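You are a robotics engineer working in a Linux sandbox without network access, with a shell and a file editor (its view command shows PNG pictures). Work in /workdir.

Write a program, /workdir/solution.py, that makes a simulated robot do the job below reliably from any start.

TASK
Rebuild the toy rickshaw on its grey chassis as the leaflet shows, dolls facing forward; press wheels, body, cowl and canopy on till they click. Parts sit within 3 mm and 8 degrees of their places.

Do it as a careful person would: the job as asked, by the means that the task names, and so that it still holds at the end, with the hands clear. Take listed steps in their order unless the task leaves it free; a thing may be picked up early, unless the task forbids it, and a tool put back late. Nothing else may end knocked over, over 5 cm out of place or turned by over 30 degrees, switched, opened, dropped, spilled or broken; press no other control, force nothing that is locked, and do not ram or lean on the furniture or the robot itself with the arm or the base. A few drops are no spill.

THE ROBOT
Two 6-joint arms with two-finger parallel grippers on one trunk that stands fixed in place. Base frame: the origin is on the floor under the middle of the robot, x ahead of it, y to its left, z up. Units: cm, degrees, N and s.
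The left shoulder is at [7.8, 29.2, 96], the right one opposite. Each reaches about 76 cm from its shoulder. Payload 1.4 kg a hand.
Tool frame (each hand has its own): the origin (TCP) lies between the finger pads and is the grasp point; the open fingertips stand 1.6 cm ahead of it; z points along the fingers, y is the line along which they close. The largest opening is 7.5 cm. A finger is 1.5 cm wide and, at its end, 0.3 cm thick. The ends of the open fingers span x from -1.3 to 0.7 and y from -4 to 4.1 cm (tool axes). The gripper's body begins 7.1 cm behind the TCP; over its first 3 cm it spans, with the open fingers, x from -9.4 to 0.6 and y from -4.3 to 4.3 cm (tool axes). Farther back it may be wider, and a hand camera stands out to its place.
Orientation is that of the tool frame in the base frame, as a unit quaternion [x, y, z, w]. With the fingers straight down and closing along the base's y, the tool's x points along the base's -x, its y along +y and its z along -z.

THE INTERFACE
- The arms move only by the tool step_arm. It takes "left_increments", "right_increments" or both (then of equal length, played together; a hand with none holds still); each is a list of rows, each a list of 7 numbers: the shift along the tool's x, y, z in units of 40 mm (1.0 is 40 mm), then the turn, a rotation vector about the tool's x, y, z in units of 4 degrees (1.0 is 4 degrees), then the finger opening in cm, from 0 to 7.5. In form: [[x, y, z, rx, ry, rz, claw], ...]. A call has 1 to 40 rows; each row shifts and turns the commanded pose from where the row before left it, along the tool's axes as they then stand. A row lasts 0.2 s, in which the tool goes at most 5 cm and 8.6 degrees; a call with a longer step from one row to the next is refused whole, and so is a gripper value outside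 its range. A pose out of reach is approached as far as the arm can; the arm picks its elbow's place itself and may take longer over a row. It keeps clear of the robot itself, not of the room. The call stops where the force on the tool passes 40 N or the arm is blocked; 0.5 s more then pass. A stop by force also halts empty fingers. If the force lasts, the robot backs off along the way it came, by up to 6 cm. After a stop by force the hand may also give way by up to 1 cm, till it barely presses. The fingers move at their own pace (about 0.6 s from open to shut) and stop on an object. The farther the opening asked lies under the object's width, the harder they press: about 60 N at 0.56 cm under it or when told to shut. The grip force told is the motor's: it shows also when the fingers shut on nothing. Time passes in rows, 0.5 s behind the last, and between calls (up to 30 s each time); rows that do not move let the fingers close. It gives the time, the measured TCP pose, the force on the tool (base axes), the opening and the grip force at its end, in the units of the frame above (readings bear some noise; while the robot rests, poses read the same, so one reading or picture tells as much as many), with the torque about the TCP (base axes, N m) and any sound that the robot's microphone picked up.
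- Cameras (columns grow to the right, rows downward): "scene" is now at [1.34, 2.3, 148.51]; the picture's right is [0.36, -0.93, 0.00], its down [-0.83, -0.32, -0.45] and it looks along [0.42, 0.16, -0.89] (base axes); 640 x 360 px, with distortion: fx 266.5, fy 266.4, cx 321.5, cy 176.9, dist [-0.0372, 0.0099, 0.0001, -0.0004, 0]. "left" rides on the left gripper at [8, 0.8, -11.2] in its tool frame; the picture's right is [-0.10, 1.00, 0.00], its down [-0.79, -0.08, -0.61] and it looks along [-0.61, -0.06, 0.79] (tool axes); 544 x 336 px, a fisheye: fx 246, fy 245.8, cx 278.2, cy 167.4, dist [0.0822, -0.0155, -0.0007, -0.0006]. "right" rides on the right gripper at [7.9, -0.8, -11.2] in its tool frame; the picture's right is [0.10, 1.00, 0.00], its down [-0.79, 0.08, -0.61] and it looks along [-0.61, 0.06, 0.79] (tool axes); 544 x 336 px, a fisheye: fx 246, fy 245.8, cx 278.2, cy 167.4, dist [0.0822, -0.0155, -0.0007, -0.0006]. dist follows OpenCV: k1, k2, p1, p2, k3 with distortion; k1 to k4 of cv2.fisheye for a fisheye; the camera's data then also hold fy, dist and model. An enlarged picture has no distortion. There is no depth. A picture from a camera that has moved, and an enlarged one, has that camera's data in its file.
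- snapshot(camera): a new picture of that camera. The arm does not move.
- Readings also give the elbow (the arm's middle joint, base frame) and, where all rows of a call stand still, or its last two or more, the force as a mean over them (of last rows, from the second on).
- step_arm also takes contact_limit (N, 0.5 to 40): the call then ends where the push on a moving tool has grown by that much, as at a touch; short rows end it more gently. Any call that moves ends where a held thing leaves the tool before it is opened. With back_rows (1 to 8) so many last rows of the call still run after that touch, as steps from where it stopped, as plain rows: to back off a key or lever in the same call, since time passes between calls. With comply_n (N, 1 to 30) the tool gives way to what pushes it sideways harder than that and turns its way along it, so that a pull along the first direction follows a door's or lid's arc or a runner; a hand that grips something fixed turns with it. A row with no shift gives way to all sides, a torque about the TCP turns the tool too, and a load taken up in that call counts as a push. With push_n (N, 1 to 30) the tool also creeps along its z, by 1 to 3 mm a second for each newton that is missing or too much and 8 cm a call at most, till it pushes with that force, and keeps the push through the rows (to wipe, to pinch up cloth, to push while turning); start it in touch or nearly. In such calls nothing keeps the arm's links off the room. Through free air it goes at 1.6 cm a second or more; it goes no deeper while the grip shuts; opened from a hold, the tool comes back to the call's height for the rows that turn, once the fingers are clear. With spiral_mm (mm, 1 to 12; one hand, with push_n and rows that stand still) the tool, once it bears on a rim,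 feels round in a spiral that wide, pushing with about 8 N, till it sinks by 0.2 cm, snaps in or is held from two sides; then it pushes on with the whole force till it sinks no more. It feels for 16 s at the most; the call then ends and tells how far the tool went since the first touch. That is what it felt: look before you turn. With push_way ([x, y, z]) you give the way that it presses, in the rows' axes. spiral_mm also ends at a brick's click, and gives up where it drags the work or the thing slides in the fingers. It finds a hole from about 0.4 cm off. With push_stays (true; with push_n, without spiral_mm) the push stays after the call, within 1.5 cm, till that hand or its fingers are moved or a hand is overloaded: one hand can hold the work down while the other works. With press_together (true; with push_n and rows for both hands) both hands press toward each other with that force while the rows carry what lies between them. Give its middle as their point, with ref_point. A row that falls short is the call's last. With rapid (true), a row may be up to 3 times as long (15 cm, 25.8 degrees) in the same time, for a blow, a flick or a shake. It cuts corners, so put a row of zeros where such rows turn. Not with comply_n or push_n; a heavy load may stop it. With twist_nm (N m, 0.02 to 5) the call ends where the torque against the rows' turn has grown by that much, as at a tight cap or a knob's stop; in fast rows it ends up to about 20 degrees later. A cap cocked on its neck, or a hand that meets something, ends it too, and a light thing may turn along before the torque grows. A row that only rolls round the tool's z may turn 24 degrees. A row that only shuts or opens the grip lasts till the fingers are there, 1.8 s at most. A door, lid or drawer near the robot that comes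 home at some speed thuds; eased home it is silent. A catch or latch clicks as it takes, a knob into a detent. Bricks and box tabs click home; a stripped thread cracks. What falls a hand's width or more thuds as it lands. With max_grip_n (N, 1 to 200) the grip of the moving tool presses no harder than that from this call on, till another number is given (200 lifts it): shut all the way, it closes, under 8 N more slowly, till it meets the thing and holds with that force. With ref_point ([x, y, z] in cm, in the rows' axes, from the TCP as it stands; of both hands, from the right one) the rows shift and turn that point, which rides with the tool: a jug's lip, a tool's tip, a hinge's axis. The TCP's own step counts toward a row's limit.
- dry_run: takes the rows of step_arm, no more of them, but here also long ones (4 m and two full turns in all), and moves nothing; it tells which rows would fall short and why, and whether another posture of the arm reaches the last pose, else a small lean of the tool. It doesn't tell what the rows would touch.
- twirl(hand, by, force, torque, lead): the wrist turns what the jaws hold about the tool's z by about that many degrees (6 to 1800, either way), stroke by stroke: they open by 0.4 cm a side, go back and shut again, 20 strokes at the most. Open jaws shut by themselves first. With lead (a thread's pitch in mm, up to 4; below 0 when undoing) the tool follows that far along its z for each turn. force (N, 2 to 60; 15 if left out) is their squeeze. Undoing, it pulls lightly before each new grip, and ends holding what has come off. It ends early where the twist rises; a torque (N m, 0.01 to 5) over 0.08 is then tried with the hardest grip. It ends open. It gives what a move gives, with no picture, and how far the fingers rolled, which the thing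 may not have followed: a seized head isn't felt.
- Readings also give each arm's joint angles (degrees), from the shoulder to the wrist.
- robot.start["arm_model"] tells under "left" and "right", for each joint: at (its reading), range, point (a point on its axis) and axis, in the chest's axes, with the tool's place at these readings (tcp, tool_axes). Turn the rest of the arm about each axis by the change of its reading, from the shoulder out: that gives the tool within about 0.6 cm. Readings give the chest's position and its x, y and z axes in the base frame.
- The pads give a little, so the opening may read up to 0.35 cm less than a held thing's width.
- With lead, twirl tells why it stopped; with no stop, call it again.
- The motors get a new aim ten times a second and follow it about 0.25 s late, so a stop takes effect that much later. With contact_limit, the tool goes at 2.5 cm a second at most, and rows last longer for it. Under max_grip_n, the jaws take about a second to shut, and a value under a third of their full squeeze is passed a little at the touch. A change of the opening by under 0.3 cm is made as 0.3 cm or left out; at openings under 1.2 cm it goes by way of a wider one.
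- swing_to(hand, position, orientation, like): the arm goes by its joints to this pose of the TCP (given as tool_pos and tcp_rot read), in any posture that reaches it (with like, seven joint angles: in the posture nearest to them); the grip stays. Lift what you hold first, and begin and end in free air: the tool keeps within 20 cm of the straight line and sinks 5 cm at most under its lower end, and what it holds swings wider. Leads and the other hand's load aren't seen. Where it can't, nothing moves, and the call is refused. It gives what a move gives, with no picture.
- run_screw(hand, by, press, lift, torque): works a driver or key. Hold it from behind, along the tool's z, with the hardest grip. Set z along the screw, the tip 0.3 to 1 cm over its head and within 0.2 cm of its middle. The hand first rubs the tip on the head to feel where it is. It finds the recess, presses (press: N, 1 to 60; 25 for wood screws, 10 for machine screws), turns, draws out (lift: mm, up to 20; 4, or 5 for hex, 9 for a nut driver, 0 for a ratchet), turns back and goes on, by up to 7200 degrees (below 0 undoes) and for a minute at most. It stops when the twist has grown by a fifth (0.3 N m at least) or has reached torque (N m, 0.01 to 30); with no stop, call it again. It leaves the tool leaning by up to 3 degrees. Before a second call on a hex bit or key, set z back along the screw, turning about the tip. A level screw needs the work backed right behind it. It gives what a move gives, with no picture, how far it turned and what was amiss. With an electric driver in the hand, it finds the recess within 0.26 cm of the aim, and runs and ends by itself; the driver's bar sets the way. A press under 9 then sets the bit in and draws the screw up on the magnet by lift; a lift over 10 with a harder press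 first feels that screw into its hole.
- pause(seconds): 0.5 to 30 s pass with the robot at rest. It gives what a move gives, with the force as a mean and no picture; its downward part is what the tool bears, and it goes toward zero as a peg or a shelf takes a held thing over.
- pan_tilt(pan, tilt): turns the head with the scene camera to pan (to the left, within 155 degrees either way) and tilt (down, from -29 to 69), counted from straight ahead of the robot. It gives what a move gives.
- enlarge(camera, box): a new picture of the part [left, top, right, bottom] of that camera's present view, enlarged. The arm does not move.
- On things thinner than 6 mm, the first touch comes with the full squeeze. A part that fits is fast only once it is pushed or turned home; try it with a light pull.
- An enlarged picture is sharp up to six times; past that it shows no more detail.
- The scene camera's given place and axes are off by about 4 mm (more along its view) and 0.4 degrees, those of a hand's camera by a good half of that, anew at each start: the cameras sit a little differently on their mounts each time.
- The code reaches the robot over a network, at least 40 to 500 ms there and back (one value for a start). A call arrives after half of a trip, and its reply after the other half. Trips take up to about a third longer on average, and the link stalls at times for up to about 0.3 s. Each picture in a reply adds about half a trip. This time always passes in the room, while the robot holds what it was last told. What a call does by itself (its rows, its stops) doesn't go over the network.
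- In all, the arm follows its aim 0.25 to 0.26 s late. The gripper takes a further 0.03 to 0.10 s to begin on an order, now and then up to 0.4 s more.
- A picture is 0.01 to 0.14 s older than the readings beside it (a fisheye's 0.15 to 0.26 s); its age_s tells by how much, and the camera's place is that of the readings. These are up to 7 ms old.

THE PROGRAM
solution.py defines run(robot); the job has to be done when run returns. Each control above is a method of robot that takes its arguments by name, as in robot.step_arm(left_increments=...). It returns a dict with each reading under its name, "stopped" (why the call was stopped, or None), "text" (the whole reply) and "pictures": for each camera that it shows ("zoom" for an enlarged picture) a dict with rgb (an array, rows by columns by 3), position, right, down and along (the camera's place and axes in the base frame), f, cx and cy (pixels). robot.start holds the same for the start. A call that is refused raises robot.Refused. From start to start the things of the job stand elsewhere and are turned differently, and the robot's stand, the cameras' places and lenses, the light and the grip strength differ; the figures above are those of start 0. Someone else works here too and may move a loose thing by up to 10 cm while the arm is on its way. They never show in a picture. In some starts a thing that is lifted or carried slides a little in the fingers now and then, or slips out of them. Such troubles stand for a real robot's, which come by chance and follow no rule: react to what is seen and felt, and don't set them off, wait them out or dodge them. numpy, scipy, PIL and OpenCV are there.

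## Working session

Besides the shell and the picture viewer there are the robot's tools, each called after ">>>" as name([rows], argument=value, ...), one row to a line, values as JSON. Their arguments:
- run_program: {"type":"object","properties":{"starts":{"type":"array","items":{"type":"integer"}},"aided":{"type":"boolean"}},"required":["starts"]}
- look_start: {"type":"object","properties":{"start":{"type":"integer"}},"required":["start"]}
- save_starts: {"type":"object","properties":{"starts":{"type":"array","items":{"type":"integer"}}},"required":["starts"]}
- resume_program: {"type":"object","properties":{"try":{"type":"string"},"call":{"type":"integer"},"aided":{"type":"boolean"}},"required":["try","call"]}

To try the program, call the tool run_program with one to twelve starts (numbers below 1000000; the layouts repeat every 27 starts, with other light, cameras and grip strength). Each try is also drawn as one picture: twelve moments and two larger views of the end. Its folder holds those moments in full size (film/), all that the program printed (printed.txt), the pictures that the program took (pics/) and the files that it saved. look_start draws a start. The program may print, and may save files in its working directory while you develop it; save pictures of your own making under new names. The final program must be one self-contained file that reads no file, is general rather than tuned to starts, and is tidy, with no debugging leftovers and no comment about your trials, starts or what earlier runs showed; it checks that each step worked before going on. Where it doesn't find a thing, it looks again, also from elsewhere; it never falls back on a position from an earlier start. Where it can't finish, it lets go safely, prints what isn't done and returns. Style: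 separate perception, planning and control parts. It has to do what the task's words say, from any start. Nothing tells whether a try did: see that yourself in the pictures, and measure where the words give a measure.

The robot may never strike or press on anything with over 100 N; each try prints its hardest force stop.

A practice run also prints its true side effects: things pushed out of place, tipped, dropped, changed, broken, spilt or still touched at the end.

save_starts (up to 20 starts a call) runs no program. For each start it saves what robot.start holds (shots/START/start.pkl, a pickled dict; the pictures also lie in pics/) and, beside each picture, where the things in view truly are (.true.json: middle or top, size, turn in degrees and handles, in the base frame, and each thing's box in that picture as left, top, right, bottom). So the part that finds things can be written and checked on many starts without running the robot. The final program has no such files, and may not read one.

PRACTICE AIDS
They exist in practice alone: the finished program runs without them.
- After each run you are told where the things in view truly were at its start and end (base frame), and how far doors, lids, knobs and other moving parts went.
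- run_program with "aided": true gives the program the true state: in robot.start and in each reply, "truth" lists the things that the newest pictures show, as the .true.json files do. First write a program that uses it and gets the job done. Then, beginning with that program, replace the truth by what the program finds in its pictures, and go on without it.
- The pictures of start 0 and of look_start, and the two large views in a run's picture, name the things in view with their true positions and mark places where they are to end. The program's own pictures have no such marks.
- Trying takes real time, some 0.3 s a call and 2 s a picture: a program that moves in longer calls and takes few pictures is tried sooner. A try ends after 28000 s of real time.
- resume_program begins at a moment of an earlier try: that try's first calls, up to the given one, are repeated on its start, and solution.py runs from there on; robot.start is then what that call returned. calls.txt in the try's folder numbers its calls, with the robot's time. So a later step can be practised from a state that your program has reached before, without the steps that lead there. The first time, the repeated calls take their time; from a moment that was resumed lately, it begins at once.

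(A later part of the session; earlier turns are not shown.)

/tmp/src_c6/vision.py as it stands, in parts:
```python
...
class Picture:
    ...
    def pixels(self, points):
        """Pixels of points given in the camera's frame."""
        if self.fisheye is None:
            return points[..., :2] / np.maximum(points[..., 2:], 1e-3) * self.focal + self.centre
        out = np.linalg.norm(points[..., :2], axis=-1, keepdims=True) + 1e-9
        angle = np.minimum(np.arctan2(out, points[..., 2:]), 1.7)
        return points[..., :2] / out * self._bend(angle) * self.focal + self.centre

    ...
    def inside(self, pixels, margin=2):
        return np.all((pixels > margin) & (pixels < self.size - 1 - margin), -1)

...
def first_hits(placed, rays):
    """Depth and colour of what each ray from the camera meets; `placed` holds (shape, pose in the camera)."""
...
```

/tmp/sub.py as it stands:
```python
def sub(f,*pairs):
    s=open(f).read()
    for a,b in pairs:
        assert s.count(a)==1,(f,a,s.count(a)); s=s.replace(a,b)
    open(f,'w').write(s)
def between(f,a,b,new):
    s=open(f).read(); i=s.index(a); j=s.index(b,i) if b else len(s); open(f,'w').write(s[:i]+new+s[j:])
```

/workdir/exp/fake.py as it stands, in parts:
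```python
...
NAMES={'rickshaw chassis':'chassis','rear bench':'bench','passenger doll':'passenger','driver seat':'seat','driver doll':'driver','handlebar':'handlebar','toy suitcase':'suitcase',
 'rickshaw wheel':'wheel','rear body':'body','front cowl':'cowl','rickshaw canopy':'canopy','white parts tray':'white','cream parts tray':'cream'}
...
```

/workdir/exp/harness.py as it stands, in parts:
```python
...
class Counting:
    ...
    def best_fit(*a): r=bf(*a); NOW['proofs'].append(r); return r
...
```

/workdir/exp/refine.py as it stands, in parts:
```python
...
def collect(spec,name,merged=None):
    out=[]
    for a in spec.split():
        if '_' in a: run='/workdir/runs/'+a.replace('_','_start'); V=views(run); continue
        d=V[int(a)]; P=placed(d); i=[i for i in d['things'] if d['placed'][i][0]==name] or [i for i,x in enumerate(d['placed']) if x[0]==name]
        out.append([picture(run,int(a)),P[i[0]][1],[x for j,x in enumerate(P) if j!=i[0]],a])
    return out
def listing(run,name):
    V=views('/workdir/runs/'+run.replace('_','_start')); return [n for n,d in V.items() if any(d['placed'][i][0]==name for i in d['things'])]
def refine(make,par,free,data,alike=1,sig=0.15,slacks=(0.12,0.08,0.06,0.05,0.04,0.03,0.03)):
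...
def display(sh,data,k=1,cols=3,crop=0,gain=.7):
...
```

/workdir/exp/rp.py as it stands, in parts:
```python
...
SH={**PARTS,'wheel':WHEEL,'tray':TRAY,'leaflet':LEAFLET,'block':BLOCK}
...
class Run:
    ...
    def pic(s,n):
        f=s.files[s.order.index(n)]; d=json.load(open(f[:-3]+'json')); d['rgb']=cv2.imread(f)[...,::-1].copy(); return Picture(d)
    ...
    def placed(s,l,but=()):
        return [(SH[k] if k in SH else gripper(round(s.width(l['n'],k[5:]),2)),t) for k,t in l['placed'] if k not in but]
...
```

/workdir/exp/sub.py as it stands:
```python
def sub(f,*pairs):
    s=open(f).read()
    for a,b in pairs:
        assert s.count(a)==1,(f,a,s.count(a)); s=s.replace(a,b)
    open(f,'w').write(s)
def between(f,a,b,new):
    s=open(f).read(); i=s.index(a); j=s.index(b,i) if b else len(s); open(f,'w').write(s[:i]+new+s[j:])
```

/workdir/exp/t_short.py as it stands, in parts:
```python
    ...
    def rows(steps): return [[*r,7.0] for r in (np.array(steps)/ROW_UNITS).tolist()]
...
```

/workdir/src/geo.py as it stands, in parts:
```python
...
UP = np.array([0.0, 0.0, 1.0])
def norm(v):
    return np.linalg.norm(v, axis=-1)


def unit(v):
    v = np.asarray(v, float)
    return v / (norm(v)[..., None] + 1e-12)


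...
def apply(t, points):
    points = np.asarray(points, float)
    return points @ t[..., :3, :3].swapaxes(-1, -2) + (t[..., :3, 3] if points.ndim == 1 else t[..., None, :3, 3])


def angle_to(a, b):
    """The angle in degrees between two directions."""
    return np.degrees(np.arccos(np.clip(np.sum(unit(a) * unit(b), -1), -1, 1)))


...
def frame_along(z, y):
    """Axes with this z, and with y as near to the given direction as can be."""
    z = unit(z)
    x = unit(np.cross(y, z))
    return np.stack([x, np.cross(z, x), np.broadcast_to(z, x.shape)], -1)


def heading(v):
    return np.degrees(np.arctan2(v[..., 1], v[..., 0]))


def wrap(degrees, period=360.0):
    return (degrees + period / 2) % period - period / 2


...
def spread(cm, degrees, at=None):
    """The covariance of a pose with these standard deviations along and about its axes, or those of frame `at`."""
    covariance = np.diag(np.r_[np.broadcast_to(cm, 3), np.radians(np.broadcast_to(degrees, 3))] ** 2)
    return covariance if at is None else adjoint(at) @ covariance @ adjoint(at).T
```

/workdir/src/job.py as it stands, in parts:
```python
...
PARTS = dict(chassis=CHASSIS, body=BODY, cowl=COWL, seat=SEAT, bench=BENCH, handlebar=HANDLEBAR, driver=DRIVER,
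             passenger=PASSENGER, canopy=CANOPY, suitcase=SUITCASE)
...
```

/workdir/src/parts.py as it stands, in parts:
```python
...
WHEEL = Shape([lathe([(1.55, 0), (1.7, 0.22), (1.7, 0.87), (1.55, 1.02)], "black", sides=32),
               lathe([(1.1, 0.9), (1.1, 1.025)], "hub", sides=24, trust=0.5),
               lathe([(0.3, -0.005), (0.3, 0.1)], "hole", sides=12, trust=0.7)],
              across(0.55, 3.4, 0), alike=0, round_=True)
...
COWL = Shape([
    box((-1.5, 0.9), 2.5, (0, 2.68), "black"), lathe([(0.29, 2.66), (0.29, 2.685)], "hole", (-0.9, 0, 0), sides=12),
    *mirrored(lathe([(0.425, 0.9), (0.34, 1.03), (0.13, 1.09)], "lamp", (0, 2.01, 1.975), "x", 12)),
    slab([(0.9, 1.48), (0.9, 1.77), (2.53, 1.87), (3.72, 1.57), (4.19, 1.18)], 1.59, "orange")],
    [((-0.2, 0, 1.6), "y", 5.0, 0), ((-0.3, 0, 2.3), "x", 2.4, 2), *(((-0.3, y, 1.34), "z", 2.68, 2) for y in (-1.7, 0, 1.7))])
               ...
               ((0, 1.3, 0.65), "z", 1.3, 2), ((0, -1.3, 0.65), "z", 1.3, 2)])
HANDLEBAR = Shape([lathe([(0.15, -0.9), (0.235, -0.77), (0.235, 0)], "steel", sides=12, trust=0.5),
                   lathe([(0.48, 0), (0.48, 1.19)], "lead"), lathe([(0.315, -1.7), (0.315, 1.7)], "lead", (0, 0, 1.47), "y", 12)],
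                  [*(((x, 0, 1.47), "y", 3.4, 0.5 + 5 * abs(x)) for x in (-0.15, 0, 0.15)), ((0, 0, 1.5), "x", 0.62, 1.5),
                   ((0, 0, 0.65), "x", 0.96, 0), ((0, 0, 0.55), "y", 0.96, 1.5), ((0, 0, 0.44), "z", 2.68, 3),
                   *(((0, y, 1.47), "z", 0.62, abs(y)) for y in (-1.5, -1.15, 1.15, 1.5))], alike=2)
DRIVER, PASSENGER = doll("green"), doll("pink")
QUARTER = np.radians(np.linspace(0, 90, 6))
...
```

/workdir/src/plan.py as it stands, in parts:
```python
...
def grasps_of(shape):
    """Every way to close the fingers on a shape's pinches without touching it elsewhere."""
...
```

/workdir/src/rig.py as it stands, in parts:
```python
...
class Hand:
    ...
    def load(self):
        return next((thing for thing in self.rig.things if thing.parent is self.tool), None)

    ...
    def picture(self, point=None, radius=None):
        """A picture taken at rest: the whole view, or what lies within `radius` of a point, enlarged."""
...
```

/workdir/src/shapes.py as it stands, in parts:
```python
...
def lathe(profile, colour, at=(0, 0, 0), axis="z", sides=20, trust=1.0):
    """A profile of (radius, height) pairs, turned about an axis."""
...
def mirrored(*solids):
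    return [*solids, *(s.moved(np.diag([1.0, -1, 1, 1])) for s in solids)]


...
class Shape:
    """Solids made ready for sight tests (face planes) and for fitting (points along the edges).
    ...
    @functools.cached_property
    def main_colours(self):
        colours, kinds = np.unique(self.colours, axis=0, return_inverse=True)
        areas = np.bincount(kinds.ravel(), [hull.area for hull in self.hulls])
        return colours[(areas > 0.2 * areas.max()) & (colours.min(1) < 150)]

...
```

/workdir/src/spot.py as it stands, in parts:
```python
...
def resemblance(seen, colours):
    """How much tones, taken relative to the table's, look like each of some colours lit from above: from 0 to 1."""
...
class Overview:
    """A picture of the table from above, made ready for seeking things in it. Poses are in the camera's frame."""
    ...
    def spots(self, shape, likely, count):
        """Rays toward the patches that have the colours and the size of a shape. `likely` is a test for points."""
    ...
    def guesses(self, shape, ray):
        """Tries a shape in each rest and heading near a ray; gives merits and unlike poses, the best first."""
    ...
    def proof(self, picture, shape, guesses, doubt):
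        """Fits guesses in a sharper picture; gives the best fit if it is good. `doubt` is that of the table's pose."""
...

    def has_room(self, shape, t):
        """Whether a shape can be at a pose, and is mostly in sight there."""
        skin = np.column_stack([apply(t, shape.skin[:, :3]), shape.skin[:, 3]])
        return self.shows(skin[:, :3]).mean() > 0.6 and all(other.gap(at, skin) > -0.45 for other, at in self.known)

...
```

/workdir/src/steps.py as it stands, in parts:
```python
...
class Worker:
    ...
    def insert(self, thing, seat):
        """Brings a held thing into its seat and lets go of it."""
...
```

View /tmp/a.png

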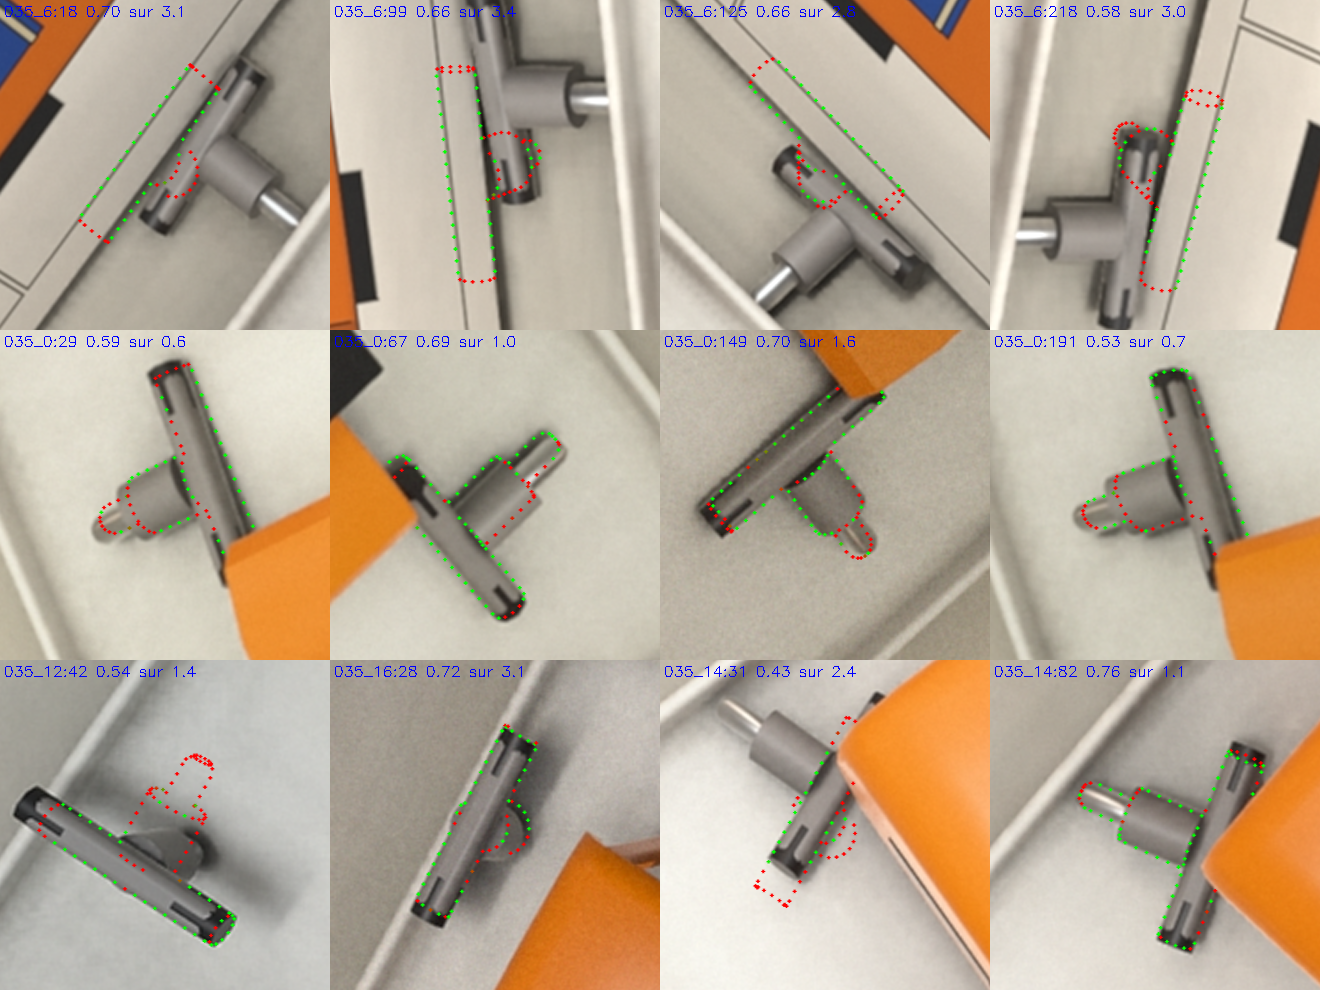

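```bash
cd /workdir; python - <<'E'
import sys; sys.path.insert(0,'/workdir/exp')
from rp import *
seen={}
for f in sorted(glob.glob('/workdir/shots/*/pics/*.true.json')):
    for t in (lambda d:d if isinstance(d,list) else d.get('things',d))(json.load(open(f))):
        if t['name'] in NAMES: seen.setdefault(t['name'],set()).add(tuple(t['size']))
for k,v in seen.items(): sh=SH[NAMES[k]]; print(k,v,(sh.high-sh.low).round(2))
for r in ('035_0','035_6','035_12','035_14','035_16','035_1','035_7','035_11'):
    R=Run(r); print(r,[t for l in R.looks for t in l['truth'] or [] if 'handle' in t['name']][:1])
E
ls runs/016_start11 runs/007_start0 | head -40; sed -n 1,80p exp/refine.py
```

```text
rickshaw chassis {(15.7, 5.0, 2.0)} [15.78  6.6   2.  ]
rear bench {(2.9, 4.1, 4.0)} [2.89 4.1  4.03]
passenger doll {(1.8, 1.8, 4.0)} [1.79 1.79 4.08]
driver seat {(2.7, 3.0, 3.2)} [2.69 2.98 3.2 ]
driver doll {(1.8, 1.8, 4.0)} [1.79 1.79 4.08]
handlebar {(1.0, 3.4, 2.7)} [0.97 3.4  2.69]
toy suitcase {(3.8, 2.6, 1.6)} [3.8  2.63 1.62]
rickshaw wheel {(3.4, 3.4, 1.1)} [3.41 3.41 1.03]
rear body {(7.3, 7.4, 3.2)} [7.26 7.42 3.2 ]
front cowl {(5.3, 5.0, 2.7)} [5.69 5.   2.68]
rickshaw canopy {(13.2, 5.7, 6.4)} [13.22  5.7   6.4 ]
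runs/007_start0:
calls.txt
film
film.png
log.txt
pics
printed.txt
solution.py
v_be1.pkl
v_be1.png
v_be2.pkl
v_be2.png
v_be3.pkl
v_be3.png
v_be4.pkl
v_be4.png
v_bo1.pkl
v_bo1.png
v_bo2.pkl
v_bo2.png
v_bo3.pkl
v_bo3.png
v_ca1.pkl
v_ca1.png
v_ca2.pkl
v_ca2.png
v_ca3.pkl
v_ca3.png
v_ca4.pkl
v_ca4.png
v_co1.pkl
v_co1.png
v_co3.pkl
v_co3.png
v_co4.pkl
v_co4.png
v_dd0.pkl
v_dd0.png
v_dd1.pkl
v_dd1.png
"""joint fit of shape parameters and poses over recorded views"""
from show import *
def collect(spec,name,merged=None):
    out=[]
    for a in spec.split():
        if '_' in a: run='/workdir/runs/'+a.replace('_','_start'); V=views(run); continue
        d=V[int(a)]; P=placed(d); i=[i for i in d['things'] if d['placed'][i][0]==name] or [i for i,x in enumerate(d['placed']) if x[0]==name]
        out.append([picture(run,int(a)),P[i[0]][1],[x for j,x in enumerate(P) if j!=i[0]],a])
    return out
def listing(run,name):
    V=views('/workdir/runs/'+run.replace('_','_start')); return [n for n,d in V.items() if any(d['placed'][i][0]==name for i in d['things'])]
def refine(make,par,free,data,alike=1,sig=0.15,slacks=(0.12,0.08,0.06,0.05,0.04,0.03,0.03)):
    p0=dict(par); free=free.split()
    for it,slack in enumerate(slacks):
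        base=make(**par); sh=Shape(base,spacing=0.1,alike=alike); n=len(free); N=n+6*len(data); H=np.eye(N)*1e-2; g=np.zeros(N)
        var=[make(**{**par,k:par[k]+1e-3}) for k in free]
        D=np.zeros((len(sh.point),n,3)); DR=np.zeros((len(sh.point),n))
        for si,s in enumerate(base):
            idx=np.flatnonzero(sh.owner==si)
            if not len(idx): continue
            rel=s.points[None]-sh.point[idx][:,None]; al=np.einsum('nvk,nk->nv',rel,sh.tangent[idx])
            off=np.linalg.norm(rel-al[...,None]*sh.tangent[idx][:,None],axis=2)
            ia=np.where((off<1e-5)&(al>0),al,1e9).argmin(1); ib=np.where((off<1e-5)&(al<0),-al,1e9).argmin(1)
            r=np.arange(len(idx)); wa=-al[r,ib]/(al[r,ia]-al[r,ib]+1e-12)
            for j,v in enumerate(var):
                d=(v[si].points-s.points)/1e-3
                D[idx,j]=d[ia]*wa[:,None]+d[ib]*(1-wa[:,None]); DR[idx,j]=(v[si].radius-s.radius)/1e-3
        ag=[]
        for i,(p,t,others,tag) in enumerate(data):
            o=Outline(p,sh,t,others,1200)
            if len(o)<6: ag.append(0); continue
            sl=max(1,slack*np.median(o.scale)); o.search(3*sl)
            gap,m=o.match(np.zeros(len(o)),sl); root=np.sqrt(m*o.weight); ag.append(round(o.agreement(),2))
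            Jm=np.zeros((len(o),N)); Jm[:,:n]=np.einsum('njk,nk->nj',D[o.index],o.local_normal)+DR[o.index]
            Jm[:,n+6*i:n+6*i+6]=np.hstack([o.local_normal,np.cross(o.local_point,o.local_normal)])
            Jm*=(root*o.scale)[:,None]; H+=Jm.T@Jm; g+=Jm.T@(root*gap)
            for a in range(6): H[n+6*i+a,n+6*i+a]+=1/(.15 if a<3 else 0.03)**2
        for j,k in enumerate(free): H[j,j]+=1/sig**2; g[j]+=(p0[k]-par[k])/sig**2
        st=np.linalg.solve(H,g)
        for j,k in enumerate(free): par[k]+=st[j]
        for i,d in enumerate(data): d[1]=d[1]@twist_pose(st[n+6*i:n+6*i+6])
    sd=np.sqrt(np.diag(np.linalg.inv(H)))
    print(ag,'mean',round(np.mean(ag),3)); print(' '.join(f'{k}={par[k]:.3f}({sd[j]:.2f})' for j,k in enumerate(free)))
    return Shape(make(**par),spacing=0.15,alike=alike)
def display(sh,data,k=1,cols=3,crop=0,gain=.7):
    ims=[]
    for p,t,others,tag in data:
        if crop:
            u=p.pixels(apply(t,sh.corners)); c=(u.max(0)+u.min(0))/2; half=(u.max(0)-u.min(0)).max()*.56; kk=crop/(2*half)
            im=overlay(p,[(sh,t),*others],[0],kk,gain)[::-1,::-1].copy(); im=cv2.getRectSubPix(im,(crop,crop),tuple(map(float,c*kk)))[::-1,::-1].copy()
        else: im=overlay(p,[(sh,t),*others],[0],k,gain)
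        cv2.putText(im,tag,(4,16),0,.6,(0,255,255),2); ims.append(im)
    sheet(ims,cols)Traceback (most recent call last):
  File "<stdin>", line 7, in <module>
KeyError: 'white'
```

```bash
cd /workdir; cat exp/show.py; python - <<'E'
import sys; sys.path.insert(0,'/workdir/exp')
from rp import *
for r in ('035_0','035_6','035_12','035_14','035_16','035_1','035_7','035_11'):
    R=Run(r); print(r,[(t['centre'],t['yaw'],t['tilt']) for l in R.looks for t in l['truth'] or [] if 'handle' in t['name']][:1])
E
grep -h "see.*handlebar" runs/031_start13/log.txt runs/016_start11/log.txt runs/015_start11/log.txt| cut -c1-110 | head -40
```

```text
"""show.py RUN N...  overlays of the belief on the pictures of these calls -> /tmp/a.png"""
import sys,json,glob; sys.path.insert(0,'/workdir/exp')
from harness import *
import cv2
def rundir(r): return glob.glob(f'/workdir/runs/*{r}')[-1] if '_' not in r[:1] else r
def views(run):
    V={}
    with open(run+'/views.pkl','rb') as f:
        while True:
            try: d=pickle.load(f); V[d['n']]=d
            except EOFError: return V
def picture(run,n,cam='*'):
    calls=[int(l.split()[0]) for l in open(run+'/calls.txt') if 'enlarge' in l or 'snapshot' in l]
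    fs=sorted((f for f in glob.glob(f'{run}/pics/*.png') if '/000_' not in f),key=lambda f:int(f.split('/')[-1].split('_')[0]))
    f=fs[calls.index(n)-len(calls)] if n else f'{run}/pics/000_{cam}.png'; d=json.load(open(f[:-4]+'.json')); d['rgb']=cv2.imread(f)[...,::-1].copy(); return Picture(d)
CACHE={}
def placed(d):
    out=[]
    for n,t in d['placed']:
        key=(n,len(d['merged']) if n=='chassis' else 0)
        if n.startswith('tool'): sh=gripper(round(d['widths'][n[5:]],2))
        else: sh=CACHE[key]=CACHE.get(key) or shape_of(n,d['merged'])
        out.append((sh,t))
    return out
def overlay(p,P,idx,k=1,gain=.7):
    im=cv2.resize((255*(p.rgb[...,::-1]/255.)**gain).astype(np.uint8),None,fx=k,fy=k,interpolation=cv2.INTER_CUBIC)
    for i in idx:
        o=Outline(p,*P[i],[x for j,x in enumerate(P) if j!=i],500)
        if not len(o): continue
        o.search(3); gap,m=o.match(np.zeros(len(o)),1.5)
        for u,g,mm,dd in zip(o.pixel,gap,m,o.distinct):
            c=(0,255,0) if (abs(g)<1.5 and mm>0.05) else ((0,0,255) if dd else (255,160,0))
            cv2.circle(im,(int(((u[0]+.5)*k-.5)*16),int(((u[1]+.5)*k-.5)*16)),13,c,-1,cv2.LINE_AA,4)
    return im[::-1,::-1].copy()
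def sheet(ims,cols=3,f='/tmp/a.png'):
    H=max(i.shape[0] for i in ims); W=max(i.shape[1] for i in ims); ims=[np.pad(i,((0,H-i.shape[0]),(0,W-i.shape[1]),(0,0))) for i in ims]
    cols=min(cols,len(ims)); ims+=[ims[0]*0]*(-len(ims)%cols)
    cv2.imwrite(f,np.vstack([np.hstack(ims[i:i+cols]) for i in range(0,len(ims),cols)]))
if __name__=='__main__':
    ims=[]; k=float(os.environ.get('K',1))
    for a in sys.argv[1:]:
        if '_' in a: run='/workdir/runs/'+a.replace('_','_start'); V=views(run); continue
        raw=a.endswith('r'); n=int(a.rstrip('r')); p=picture(run,n)
        im=overlay(p,placed(V[n]),V[n]['things'],k) if n in V and not raw else overlay(p,[],[],k)
        cv2.putText(im,a,(4,16),0,.6,(0,255,255),2); ims.append(im)
    sheet(ims,int(os.environ.get('C',3)))
035_0 [([52.2, -5.7, 74.9], -90.0, 90)]
035_6 [([55.5, -26.0, 74.5], -90.0, 90)]
035_12 [([56.7, -12.0, 75.7], 94.0, 0)]
035_14 [([57.0, -28.6, 74.9], 101.0, 90)]
035_16 [([53.6, -29.4, 75.7], 3.0, 0)]
035_1 [([66.3, -20.1, 74.5], -92.0, 90)]
035_7 [([43.7, -35.7, 75.7], -55.0, 0)]
035_11 [([57.1, -30.1, 75.3], 20.0, 0)]
    see 907 r handlebar  ag 0.83 0.83 0.88 ext 9 sur 1.4 [ 0.18  0.33 -0.01  0.15 -0.11  0.86]
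    see 909 r handlebar  ag 0.78 0.79 0.90 ext 9 sur 0.4 [ 0.    0.01  0.04 -0.   -0.03  0.09]
    see 916 r handlebar  ag 0.96 ext 8 sur 1.7 [-0.04 -0.01  0.14 -0.12 -1.17 -0.16]
    see 922 r handlebar  ag 0.85 0.91 0.96 ext 8 sur 1.0 [ 0.04  0.01  0.06  0.09 -1.44  0.01]
    see 923 l handlebar  ag 0.96 ext 6 sur 0.9 [-0.06 -0.02 -0.1  -0.03  0.48  0.01]
    see 925 r handlebar  ag 0.77 0.83 0.97 0.84 ext 8 sur 0.6 [ 0.09  0.    0.1  -0.03 -1.69  0.09]
    see 926 l handlebar  ag 0.93 ext 6 sur 1.4 [-0.1  -0.03 -0.09 -0.14  0.8   0.06]
    see 938 r handlebar  ag 0.79 0.86 0.95 ext 9 sur 0.5 [ 0.02  0.    0.01 -0.02 -0.86  0.01]
    see 939 l handlebar  ag 0.91 ext 6 sur 1.3 [-0.06 -0.02 -0.05 -0.08  0.6   0.02]
    see 941 r handlebar  ag 0.82 0.83 0.95 ext 9 sur 0.5 [ 0.01  0.   -0.   -0.04 -0.41  0.04]
    see 942 l handlebar  ag 0.99 ext 6 sur 0.5 [ 0.01 -0.    0.01 -0.02  0.25  0.02]
    see 953 r handlebar  ag 0.80 0.87 0.94 ext 9 sur 0.5 [ 0.02  0.    0.01  0.   -0.68  0.04]
    see 954 l handlebar  ag 0.94 ext 6 sur 0.7 [-0.03 -0.01 -0.02 -0.05  0.61  0.02]
    see 956 r handlebar  ag 0.85 0.82 0.96 ext 9 sur 0.4 [ 0.01  0.    0.   -0.03 -0.35  0.02]
    see 957 l handlebar  ag 0.95 ext 6 sur 0.6 [ 0.   -0.01  0.02 -0.03  0.28  0.01]
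    see 967 r handlebar  ag 0.82 0.80 0.98 ext 9 sur 0.4 [ 0.01  0.    0.01 -0.01 -0.56  0.03]
    see 968 l handlebar  ag 0.94 ext 6 sur 0.8 [-0.03 -0.01 -0.03 -0.02  0.43  0.  ]
    see 970 r handlebar  ag 0.81 0.81 0.95 ext 9 sur 0.4 [ 0.01  0.    0.   -0.01 -0.29  0.03]
    see 971 l handlebar  ag 0.91 ext 6 sur 0.9 [ 0.02  0.    0.02 -0.01  0.26  0.02]
    see 982 r handlebar  ag 0.78 0.81 0.94 ext 9 sur 0.4 [ 0.01  0.    0.01 -0.01 -0.57  0.04]
    see 983 l handlebar  ag 0.92 ext 6 sur 0.8 [-0.02 -0.02  0.   -0.02  0.53 -0.01]
    see 986 r handlebar  ag 0.82 0.81 0.96 ext 9 sur 0.4 [ 0.01  0.    0.   -0.01 -0.27  0.02]
    see 987 l handlebar  ag 0.92 ext 6 sur 0.7 [-0.02 -0.01 -0.01 -0.03  0.29 -0.  ]
    see 1003 r handlebar  ag 0.87 ext 9 sur 0.5 [-0.01  0.02  0.05  0.06 -0.47  0.  ]
    see 1004 l handlebar  ag 0.87 ext 9 sur 1.7 [-0.08 -0.03 -0.13  1.02 -0.19 -0.84]
    see 1019 l handlebar  ag 0.95 ext 9 sur 1.0 [ 0.01 -0.01  0.03  0.09 -0.1  -0.22]
    see 1045 r handlebar  ag 0.77 ext 4 sur 0.2 [-0.    0.    0.01 -0.04  0.04  0.13]
    see 1046 l handlebar  ag 0.91 ext 9 sur 0.9 [-0.   -0.01  0.01  0.03 -0.04 -0.69]
    see 1061 r handlebar  ag 0.80 ext 9 sur 0.8 [ 0.    0.02  0.   -0.25  0.01  0.22]
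    see 1087 l handlebar hidden ag 0.00 ext 0 sur 0.0 [-0. -0.  0. -0. -0.  0.]
    see 1088 r handlebar hidden ag 0.00 ext 0 sur 0.0 [-0.  0.  0.  0. -0.  0.]
    see 1100 l handlebar MISSED ag 0.31 ext 6 sur 0.7 [ 0. -0.  0.  0.  0. -0.]
    see 1304 l handlebar MISSED ag 0.39 ext 7 sur 0.9 [-0. -0.  0. -0.  0. -0.]
    see 1346 l handlebar MISSED ag 0.25 ext 3 sur 0.2 [ 0. -0.  0.  0. -0.  0.]
    see 1372 r handlebar hidden ag 0.00 ext 1 sur 0.0 [-0. -0.  0. -0. -0.  0.]
    see 1373 l handlebar hidden ag 0.00 ext 0 sur 0.0 [ 0.  0. -0.  0. -0.  0.]
    see 569 r handlebar  ag 0.92 ext 8 sur 1.9 [ 0.38  0.26  0.04  0.1  -0.17  0.7 ]
    see 571 r handlebar  ag 1.00 ext 4 sur 1.3 [ 0.14  0.12  0.21  0.09 -0.19  0.06]
    see 573 r handlebar  ag 0.87 ext 11 sur 1.4 [-0.05  0.17  0.22  0.24 -0.04  0.28]
    see 575 r handlebar  ag 0.92 ext 7 sur 0.9 [ 0.13  0.12 -0.05  0.04  0.09  0.01]
```

```bash
cd /workdir; cat > /tmp/t4.py <<'E'
import sys; sys.path.insert(0,'/workdir/exp')
from refine import *
print(listing('016_11','handlebar'),listing('015_11','handlebar'))
data=collect('016_11 '+' '.join(map(str,listing('016_11','handlebar')))+' 031_13 907 909 916 922 923 1003 1004 1019 1046','handlebar')
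display(HANDLEBAR,data[:20],cols=5,crop=290)
E
python /tmp/t4.py
```

```text
[] [569, 571, 573, 575, 578, 580, 582, 584]
```

View /tmp/a.png

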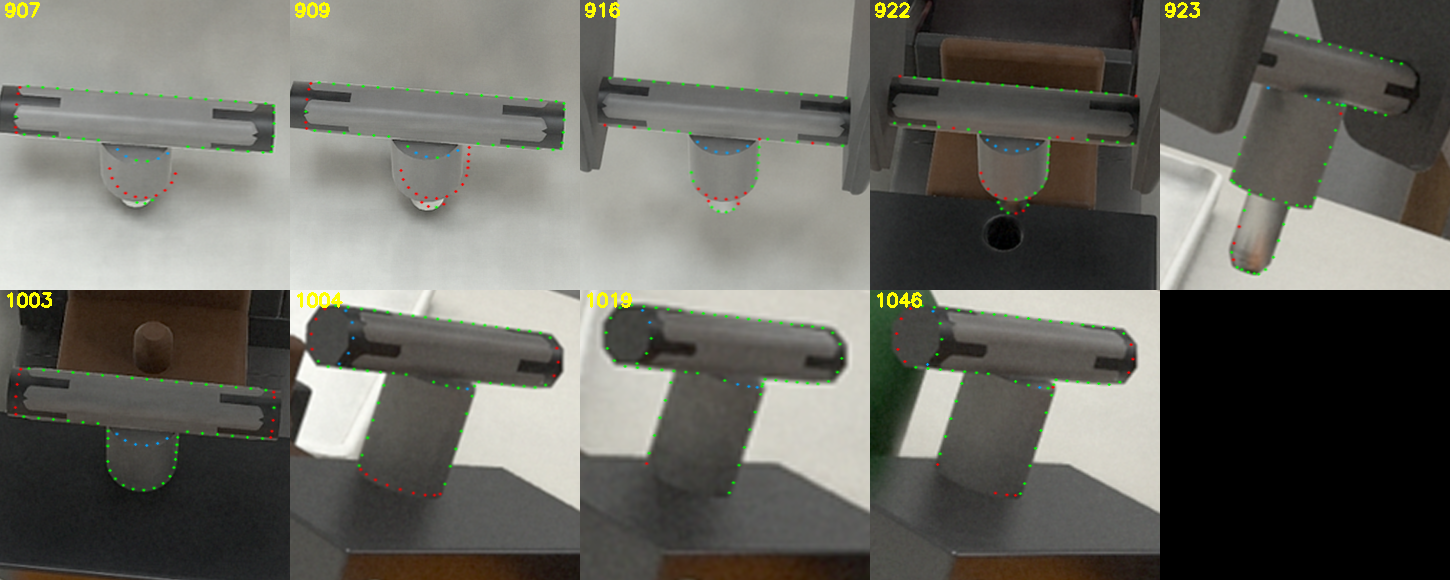

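```bash
cd /workdir; cat > /tmp/t4.py <<'E'
import sys; sys.path.insert(0,'/workdir/exp')
from refine import *
data=collect('015_11 569 571 573 575 578 580 582 584 031_13 907 909 923 1003 1004 1019 1046','handlebar')
def make(L,rb,rg,zb,rc,top,rp,zp,rt,zt):
    return [lathe([(rt, zp), (rp, zt), (rp, 0)], "steel", sides=12, trust=0.5),lathe([(rc, 0), (rc, top)], "lead"), lathe([(rb, -1.62), (rb, 1.62)], "lead", (0, 0, zb), "y", 12),
      *mirrored(lathe([(rg,1.62),(rg,L)],'black',(0,0,zb),'y',12))]
par=dict(L=1.8,rb=.315,rg=.315,zb=1.47,rc=.48,top=1.19,rp=.235,zp=-.9,rt=.15,zt=-.77)
sh=refine(make,par,'L rb rg zb rc top rp zp rt',data,2)
display(sh,data[:15],cols=5,crop=290)
E
python /tmp/t4.py
```

```text
[0.77, 0.83, 0.88, 0.89, 0.6, 0.89, 0.83, 0.94, 0.82, 0.83, 0.97, 0.7, 0.86, 0.85, 0.89] mean 0.837
L=1.838(0.01) rb=0.314(0.00) rg=0.307(0.00) zb=1.504(0.01) rc=0.489(0.00) top=1.206(0.02) rp=0.244(0.01) zp=-0.908(0.05) rt=0.145(0.06)
```

View /tmp/a.png

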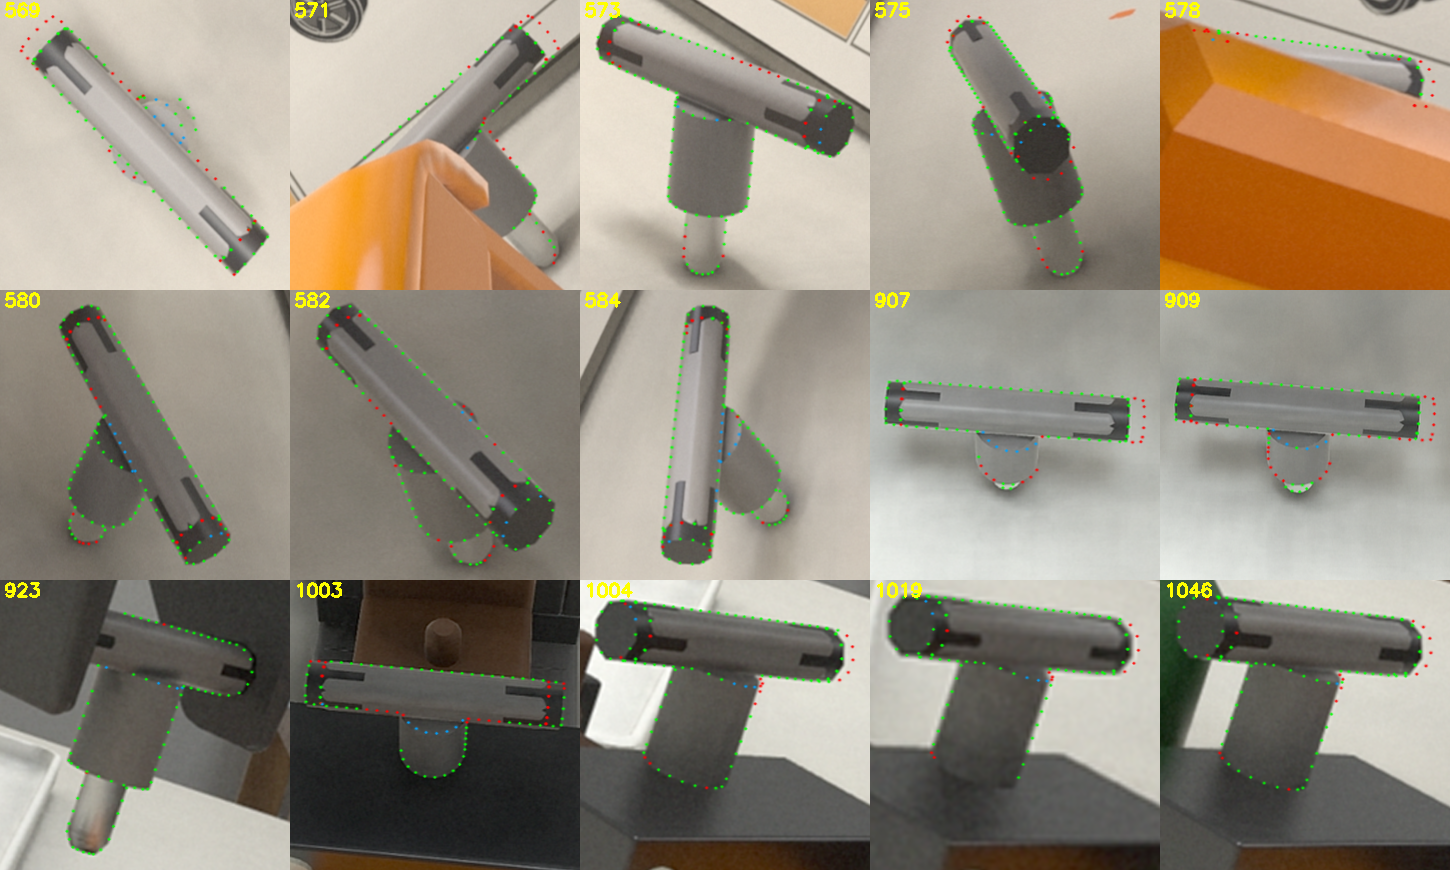

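```bash
cd /workdir; cat > /tmp/t4.py <<'E'
import sys; sys.path.insert(0,'/workdir/exp')
from refine import *
data=collect('015_11 569 571 573 575 580 582 584 031_13 907 909 923 1003 1004 1019 1046','handlebar')
def make(L,rb,rg,zb,rc,top,rp,zp,rt,zt,B):
    return [lathe([(rt, zp), (rp, zt), (rp, 0)], "steel", sides=12, trust=0.5),lathe([(rc, 0), (rc, top)], "lead"), lathe([(rb, -L), (rb, L)], "lead", (0, 0, zb), "y", 12)]
par=dict(L=1.8,rb=.315,rg=.315,zb=1.5,rc=.49,top=1.2,rp=.24,zp=-.9,rt=.15,zt=-.77,B=1.6)
for k in range(2):
    sh=Shape(make(**par),alike=2)
    for d in data: d[1]=best_fit(d[0],sh,d[1],spread(.12,1),d[2]).pose
    sh=refine(make,par,'L rb zb rc top rp zp rt',data,2,slacks=(.2,.15,.1,.07,.05,.04,.03))
display(sh,data[:15],cols=5,crop=290)
E
python /tmp/t4.py
```

```text
[0.96, 0.99, 0.96, 0.98, 0.99, 0.91, 0.99, 0.94, 0.95, 0.96, 0.97, 0.98, 0.95, 0.97] mean 0.964
L=1.795(0.01) rb=0.317(0.00) zb=1.521(0.01) rc=0.493(0.00) top=1.222(0.02) rp=0.248(0.01) zp=-0.902(0.05) rt=0.155(0.06)
[0.96, 0.97, 0.96, 0.98, 0.99, 0.91, 0.99, 0.93, 0.95, 0.95, 0.97, 0.98, 0.95, 0.97] mean 0.961
L=1.796(0.01) rb=0.318(0.00) zb=1.525(0.01) rc=0.494(0.00) top=1.227(0.02) rp=0.248(0.01) zp=-0.909(0.05) rt=0.156(0.06)
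```

View /tmp/a.png

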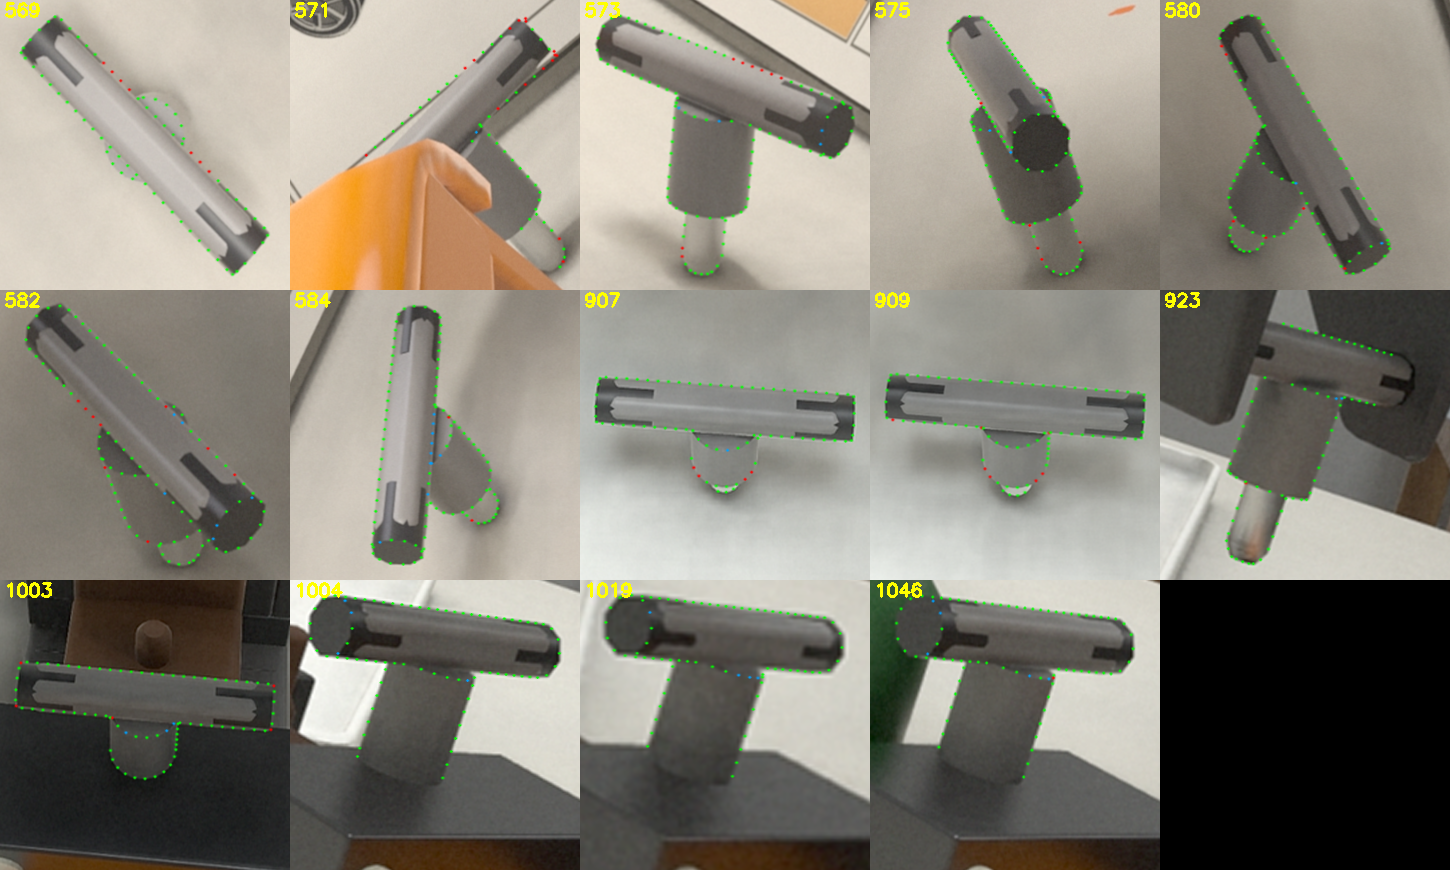

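```bash
cd /workdir; python - <<'E'
exec(open('/tmp/sub.py').read())
between('src/parts.py','HANDLEBAR = Shape(','DRIVER, PASSENGER','''HANDLEBAR = Shape([lathe([(0.15, -0.9), (0.245, -0.77), (0.245, 0)], "steel", sides=12, trust=0.5),
                   lathe([(0.495, 0), (0.495, 1.21)], "lead"), lathe([(0.317, -1.8), (0.317, 1.8)], "lead", (0, 0, 1.51), "y", 12)],
                  [*(((x, 0, 1.5), "y", 3.4, 0.5 + 5 * abs(x)) for x in (-0.15, 0, 0.15)), ((0, 0, 1.5), "x", 0.62, 1.5),
                   ((0, 0, 0.65), "x", 0.98, 0), ((0, 0, 0.55), "y", 0.98, 1.5), ((0, 0, 0.45), "z", 2.7, 3),
                   *(((0, y, 1.5), "z", 0.62, abs(y)) for y in (-1.5, -1.15, 1.15, 1.5))], alike=2)
''')
sub('src/spot.py',('''    def has_room(self''','''    def colouring(self, shape, t):
        """How well the picture shows a shape's colours at a pose: its chief colour, and all of them."""
        middle, steps = apply(t, shape.middle), np.linspace(-shape.reach, shape.reach, 45)
        axes = frame_along(middle, (0, 1, 0))
        rays = unit(middle + steps[:, None, None] * axes[:, 0] + steps[:, None] * axes[:, 1]).reshape(-1, 3)
        depth, colours = first_hits([(shape, t)], rays)
        shown = (depth < first_hits(self.known, rays)[0]) & self.picture.inside(self.picture.pixels(rays))
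        if not shown.any():
            return 0, 0
        colours, kinds = np.unique(colours[shown], axis=0, return_inverse=True)
        alike = resemblance(self.seen(self.picture.pixels(rays[shown])[None], 0.5)[0], colours)[np.arange(shown.sum()), kinds.ravel()]
        chief = np.all(colours == shape.main_colours[0], 1)[kinds.ravel()]
        return alike[chief].sum() / (chief.sum() + 0.05 * len(chief)), alike.mean()

    def has_room(self'''))
sub('src/shapes.py',('''    def main_colours(self):
''','''    def main_colours(self):
        """The colours that cover much of it, the chief one first."""
'''),('''        return colours[(areas > 0.2 * areas.max()) & (colours.min(1) < 150)]''','''        return np.array([colours[n] for n in np.argsort(-areas) if areas[n] > 0.2 * areas.max() and colours[n].min() < 150])'''))
E
cat > exp/ev.py <<'E'
"""dev: all proofs that the recorded zooms allow -> /tmp/ev_RUN.pkl"""
import sys; sys.path.insert(0,'/workdir/exp')
from rp import *
import spot as P
bf=best_fit
for r in sys.argv[1:]:
    R=Run(r); rows=[]; TT={}
    for l in R.looks:
        nxt=min([k for k in R.R if k>l['n'] and R.R[k][0]=='step_arm'],default=9999); zooms=[(k,R.pic(k)) for k in R.order if l['n']<k<nxt]
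        if not zooms: continue
        base=R.pic(l['n'])
        for name in [*PARTS,'wheel']:
            sh=SH[name]; T=[t for t in l['truth'] or [] if NAMES.get(t['name'])==name]
            but=['driver','passenger'] if name in('driver','passenger') else [name]
            known=[x for x,(k,t) in zip(R.placed(l),l['placed']) if k not in but and (k in('tray','leaflet') or k[:4]=='tool' or SH[k].reach>=sh.reach)]
            ov=Overview(base,l['table'],known)
            pl=[ov.guesses(sh,ray) for ray in ov.spots(sh,lambda p:p[:,0]>15,6)]
            for g in sorted([g for g in pl if g[0][0]>.27],key=lambda g:-g[0][0])[:3]:
                Z=[(k,z) for k,z in zooms if z.inside(z.pixels(apply(g[0][1],sh.corners)),8).all()]
                if not Z: continue
                k,z=max(Z,key=lambda e:e[1].focal[0]); fits=[]
                P.best_fit=lambda *a:(fits.append(bf(*a)),fits[-1])[1]
                ov.proof(z,sh,g,spread(.3,.5)); out=[]
                for (m,_),f in zip(g,fits):
                    W=l['camera']@f.pose; t=min(T,key=lambda t:norm(t['centre']-apply(W,sh.middle)),default=None)
                    e=norm((t['centre']-apply(W,sh.middle))[:2]) if t else 99
                    ok=t and e<4.5 and abs(angle_to(W[:3,2],UP)-t['tilt'])<25 and (t['tilt']>60 or sh.round or abs(wrap(heading(W[:3,0])-t['yaw'],360/sh.alike))<25)
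                    out.append(dict(m=m,ag=f.agreement,merit=f.merit,ext=f.extent/sh.reach,col=ov.colouring(sh,f.pose),room=ov.has_room(sh,f.pose),ok=bool(ok),near=e<4.5,pose=f.pose))
                rows.append((r,k,name,out))
    pickle.dump(rows,open(f'/tmp/ev_{r}.pkl','wb'))
E
python -c "
import sys; sys.path.insert(0,'src')
from parts import *; from plan import *
print([(r[2].round(2),round(s)) for r,s in HANDLEBAR.rests], len(grasps_of(HANDLEBAR).pose), DRIVER.main_colours, COWL.main_colours, WHEEL.main_colours)"
time (python exp/ev.py 035_0 035_1 035_11 035_12 & python exp/ev.py 035_6 035_7 035_14 035_16; wait)
```

```text
[(array([ 1. , -0.1,  0. ,  0.5]), 9), (array([-1. ,  0.1,  0. ,  0.5]), 9), (array([0. , 0. , 1. , 0.9]), 4)] 3236 [[ 40.  80.  40.]
 [ 38.  32.  28.]
 [140.  90.  55.]] [[ 32.  32.  32.]
 [205. 110.  25.]] [[ 32.  32.  32.]
 [105. 105. 105.]]
Still running in the background as job /tmp/bash_jobs.1000/ba42703024c8 (pid 10934).
```

```bash
cd /workdir; ls -la /tmp/ev_*; cat /tmp/bash_jobs.1000/ba42703024c8/rc /tmp/bash_jobs.1000/ba42703024c8/stderr; ps aux | grep ev.py | head -3
```

```text
-rw-r--r-- 1 agent agent 220552 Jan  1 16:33 /tmp/ev_035_0.pkl
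-rw-r--r-- 1 agent agent 108574 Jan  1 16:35 /tmp/ev_035_1.pkl
-rw-r--r-- 1 agent agent  87559 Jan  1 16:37 /tmp/ev_035_11.pkl
-rw-r--r-- 1 agent agent 186510 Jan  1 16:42 /tmp/ev_035_12.pkl
-rw-r--r-- 1 agent agent 163902 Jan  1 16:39 /tmp/ev_035_14.pkl
-rw-r--r-- 1 agent agent 187435 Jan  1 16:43 /tmp/ev_035_16.pkl
-rw-r--r-- 1 agent agent 280789 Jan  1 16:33 /tmp/ev_035_6.pkl
-rw-r--r-- 1 agent agent  79048 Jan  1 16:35 /tmp/ev_035_7.pkl
0

real	16m52.672s
user	32m51.731s
sys	0m1.252s
agent    11073  0.0  0.0   4320  2684 ?        S    17:15   0:00 grep ev.py
```

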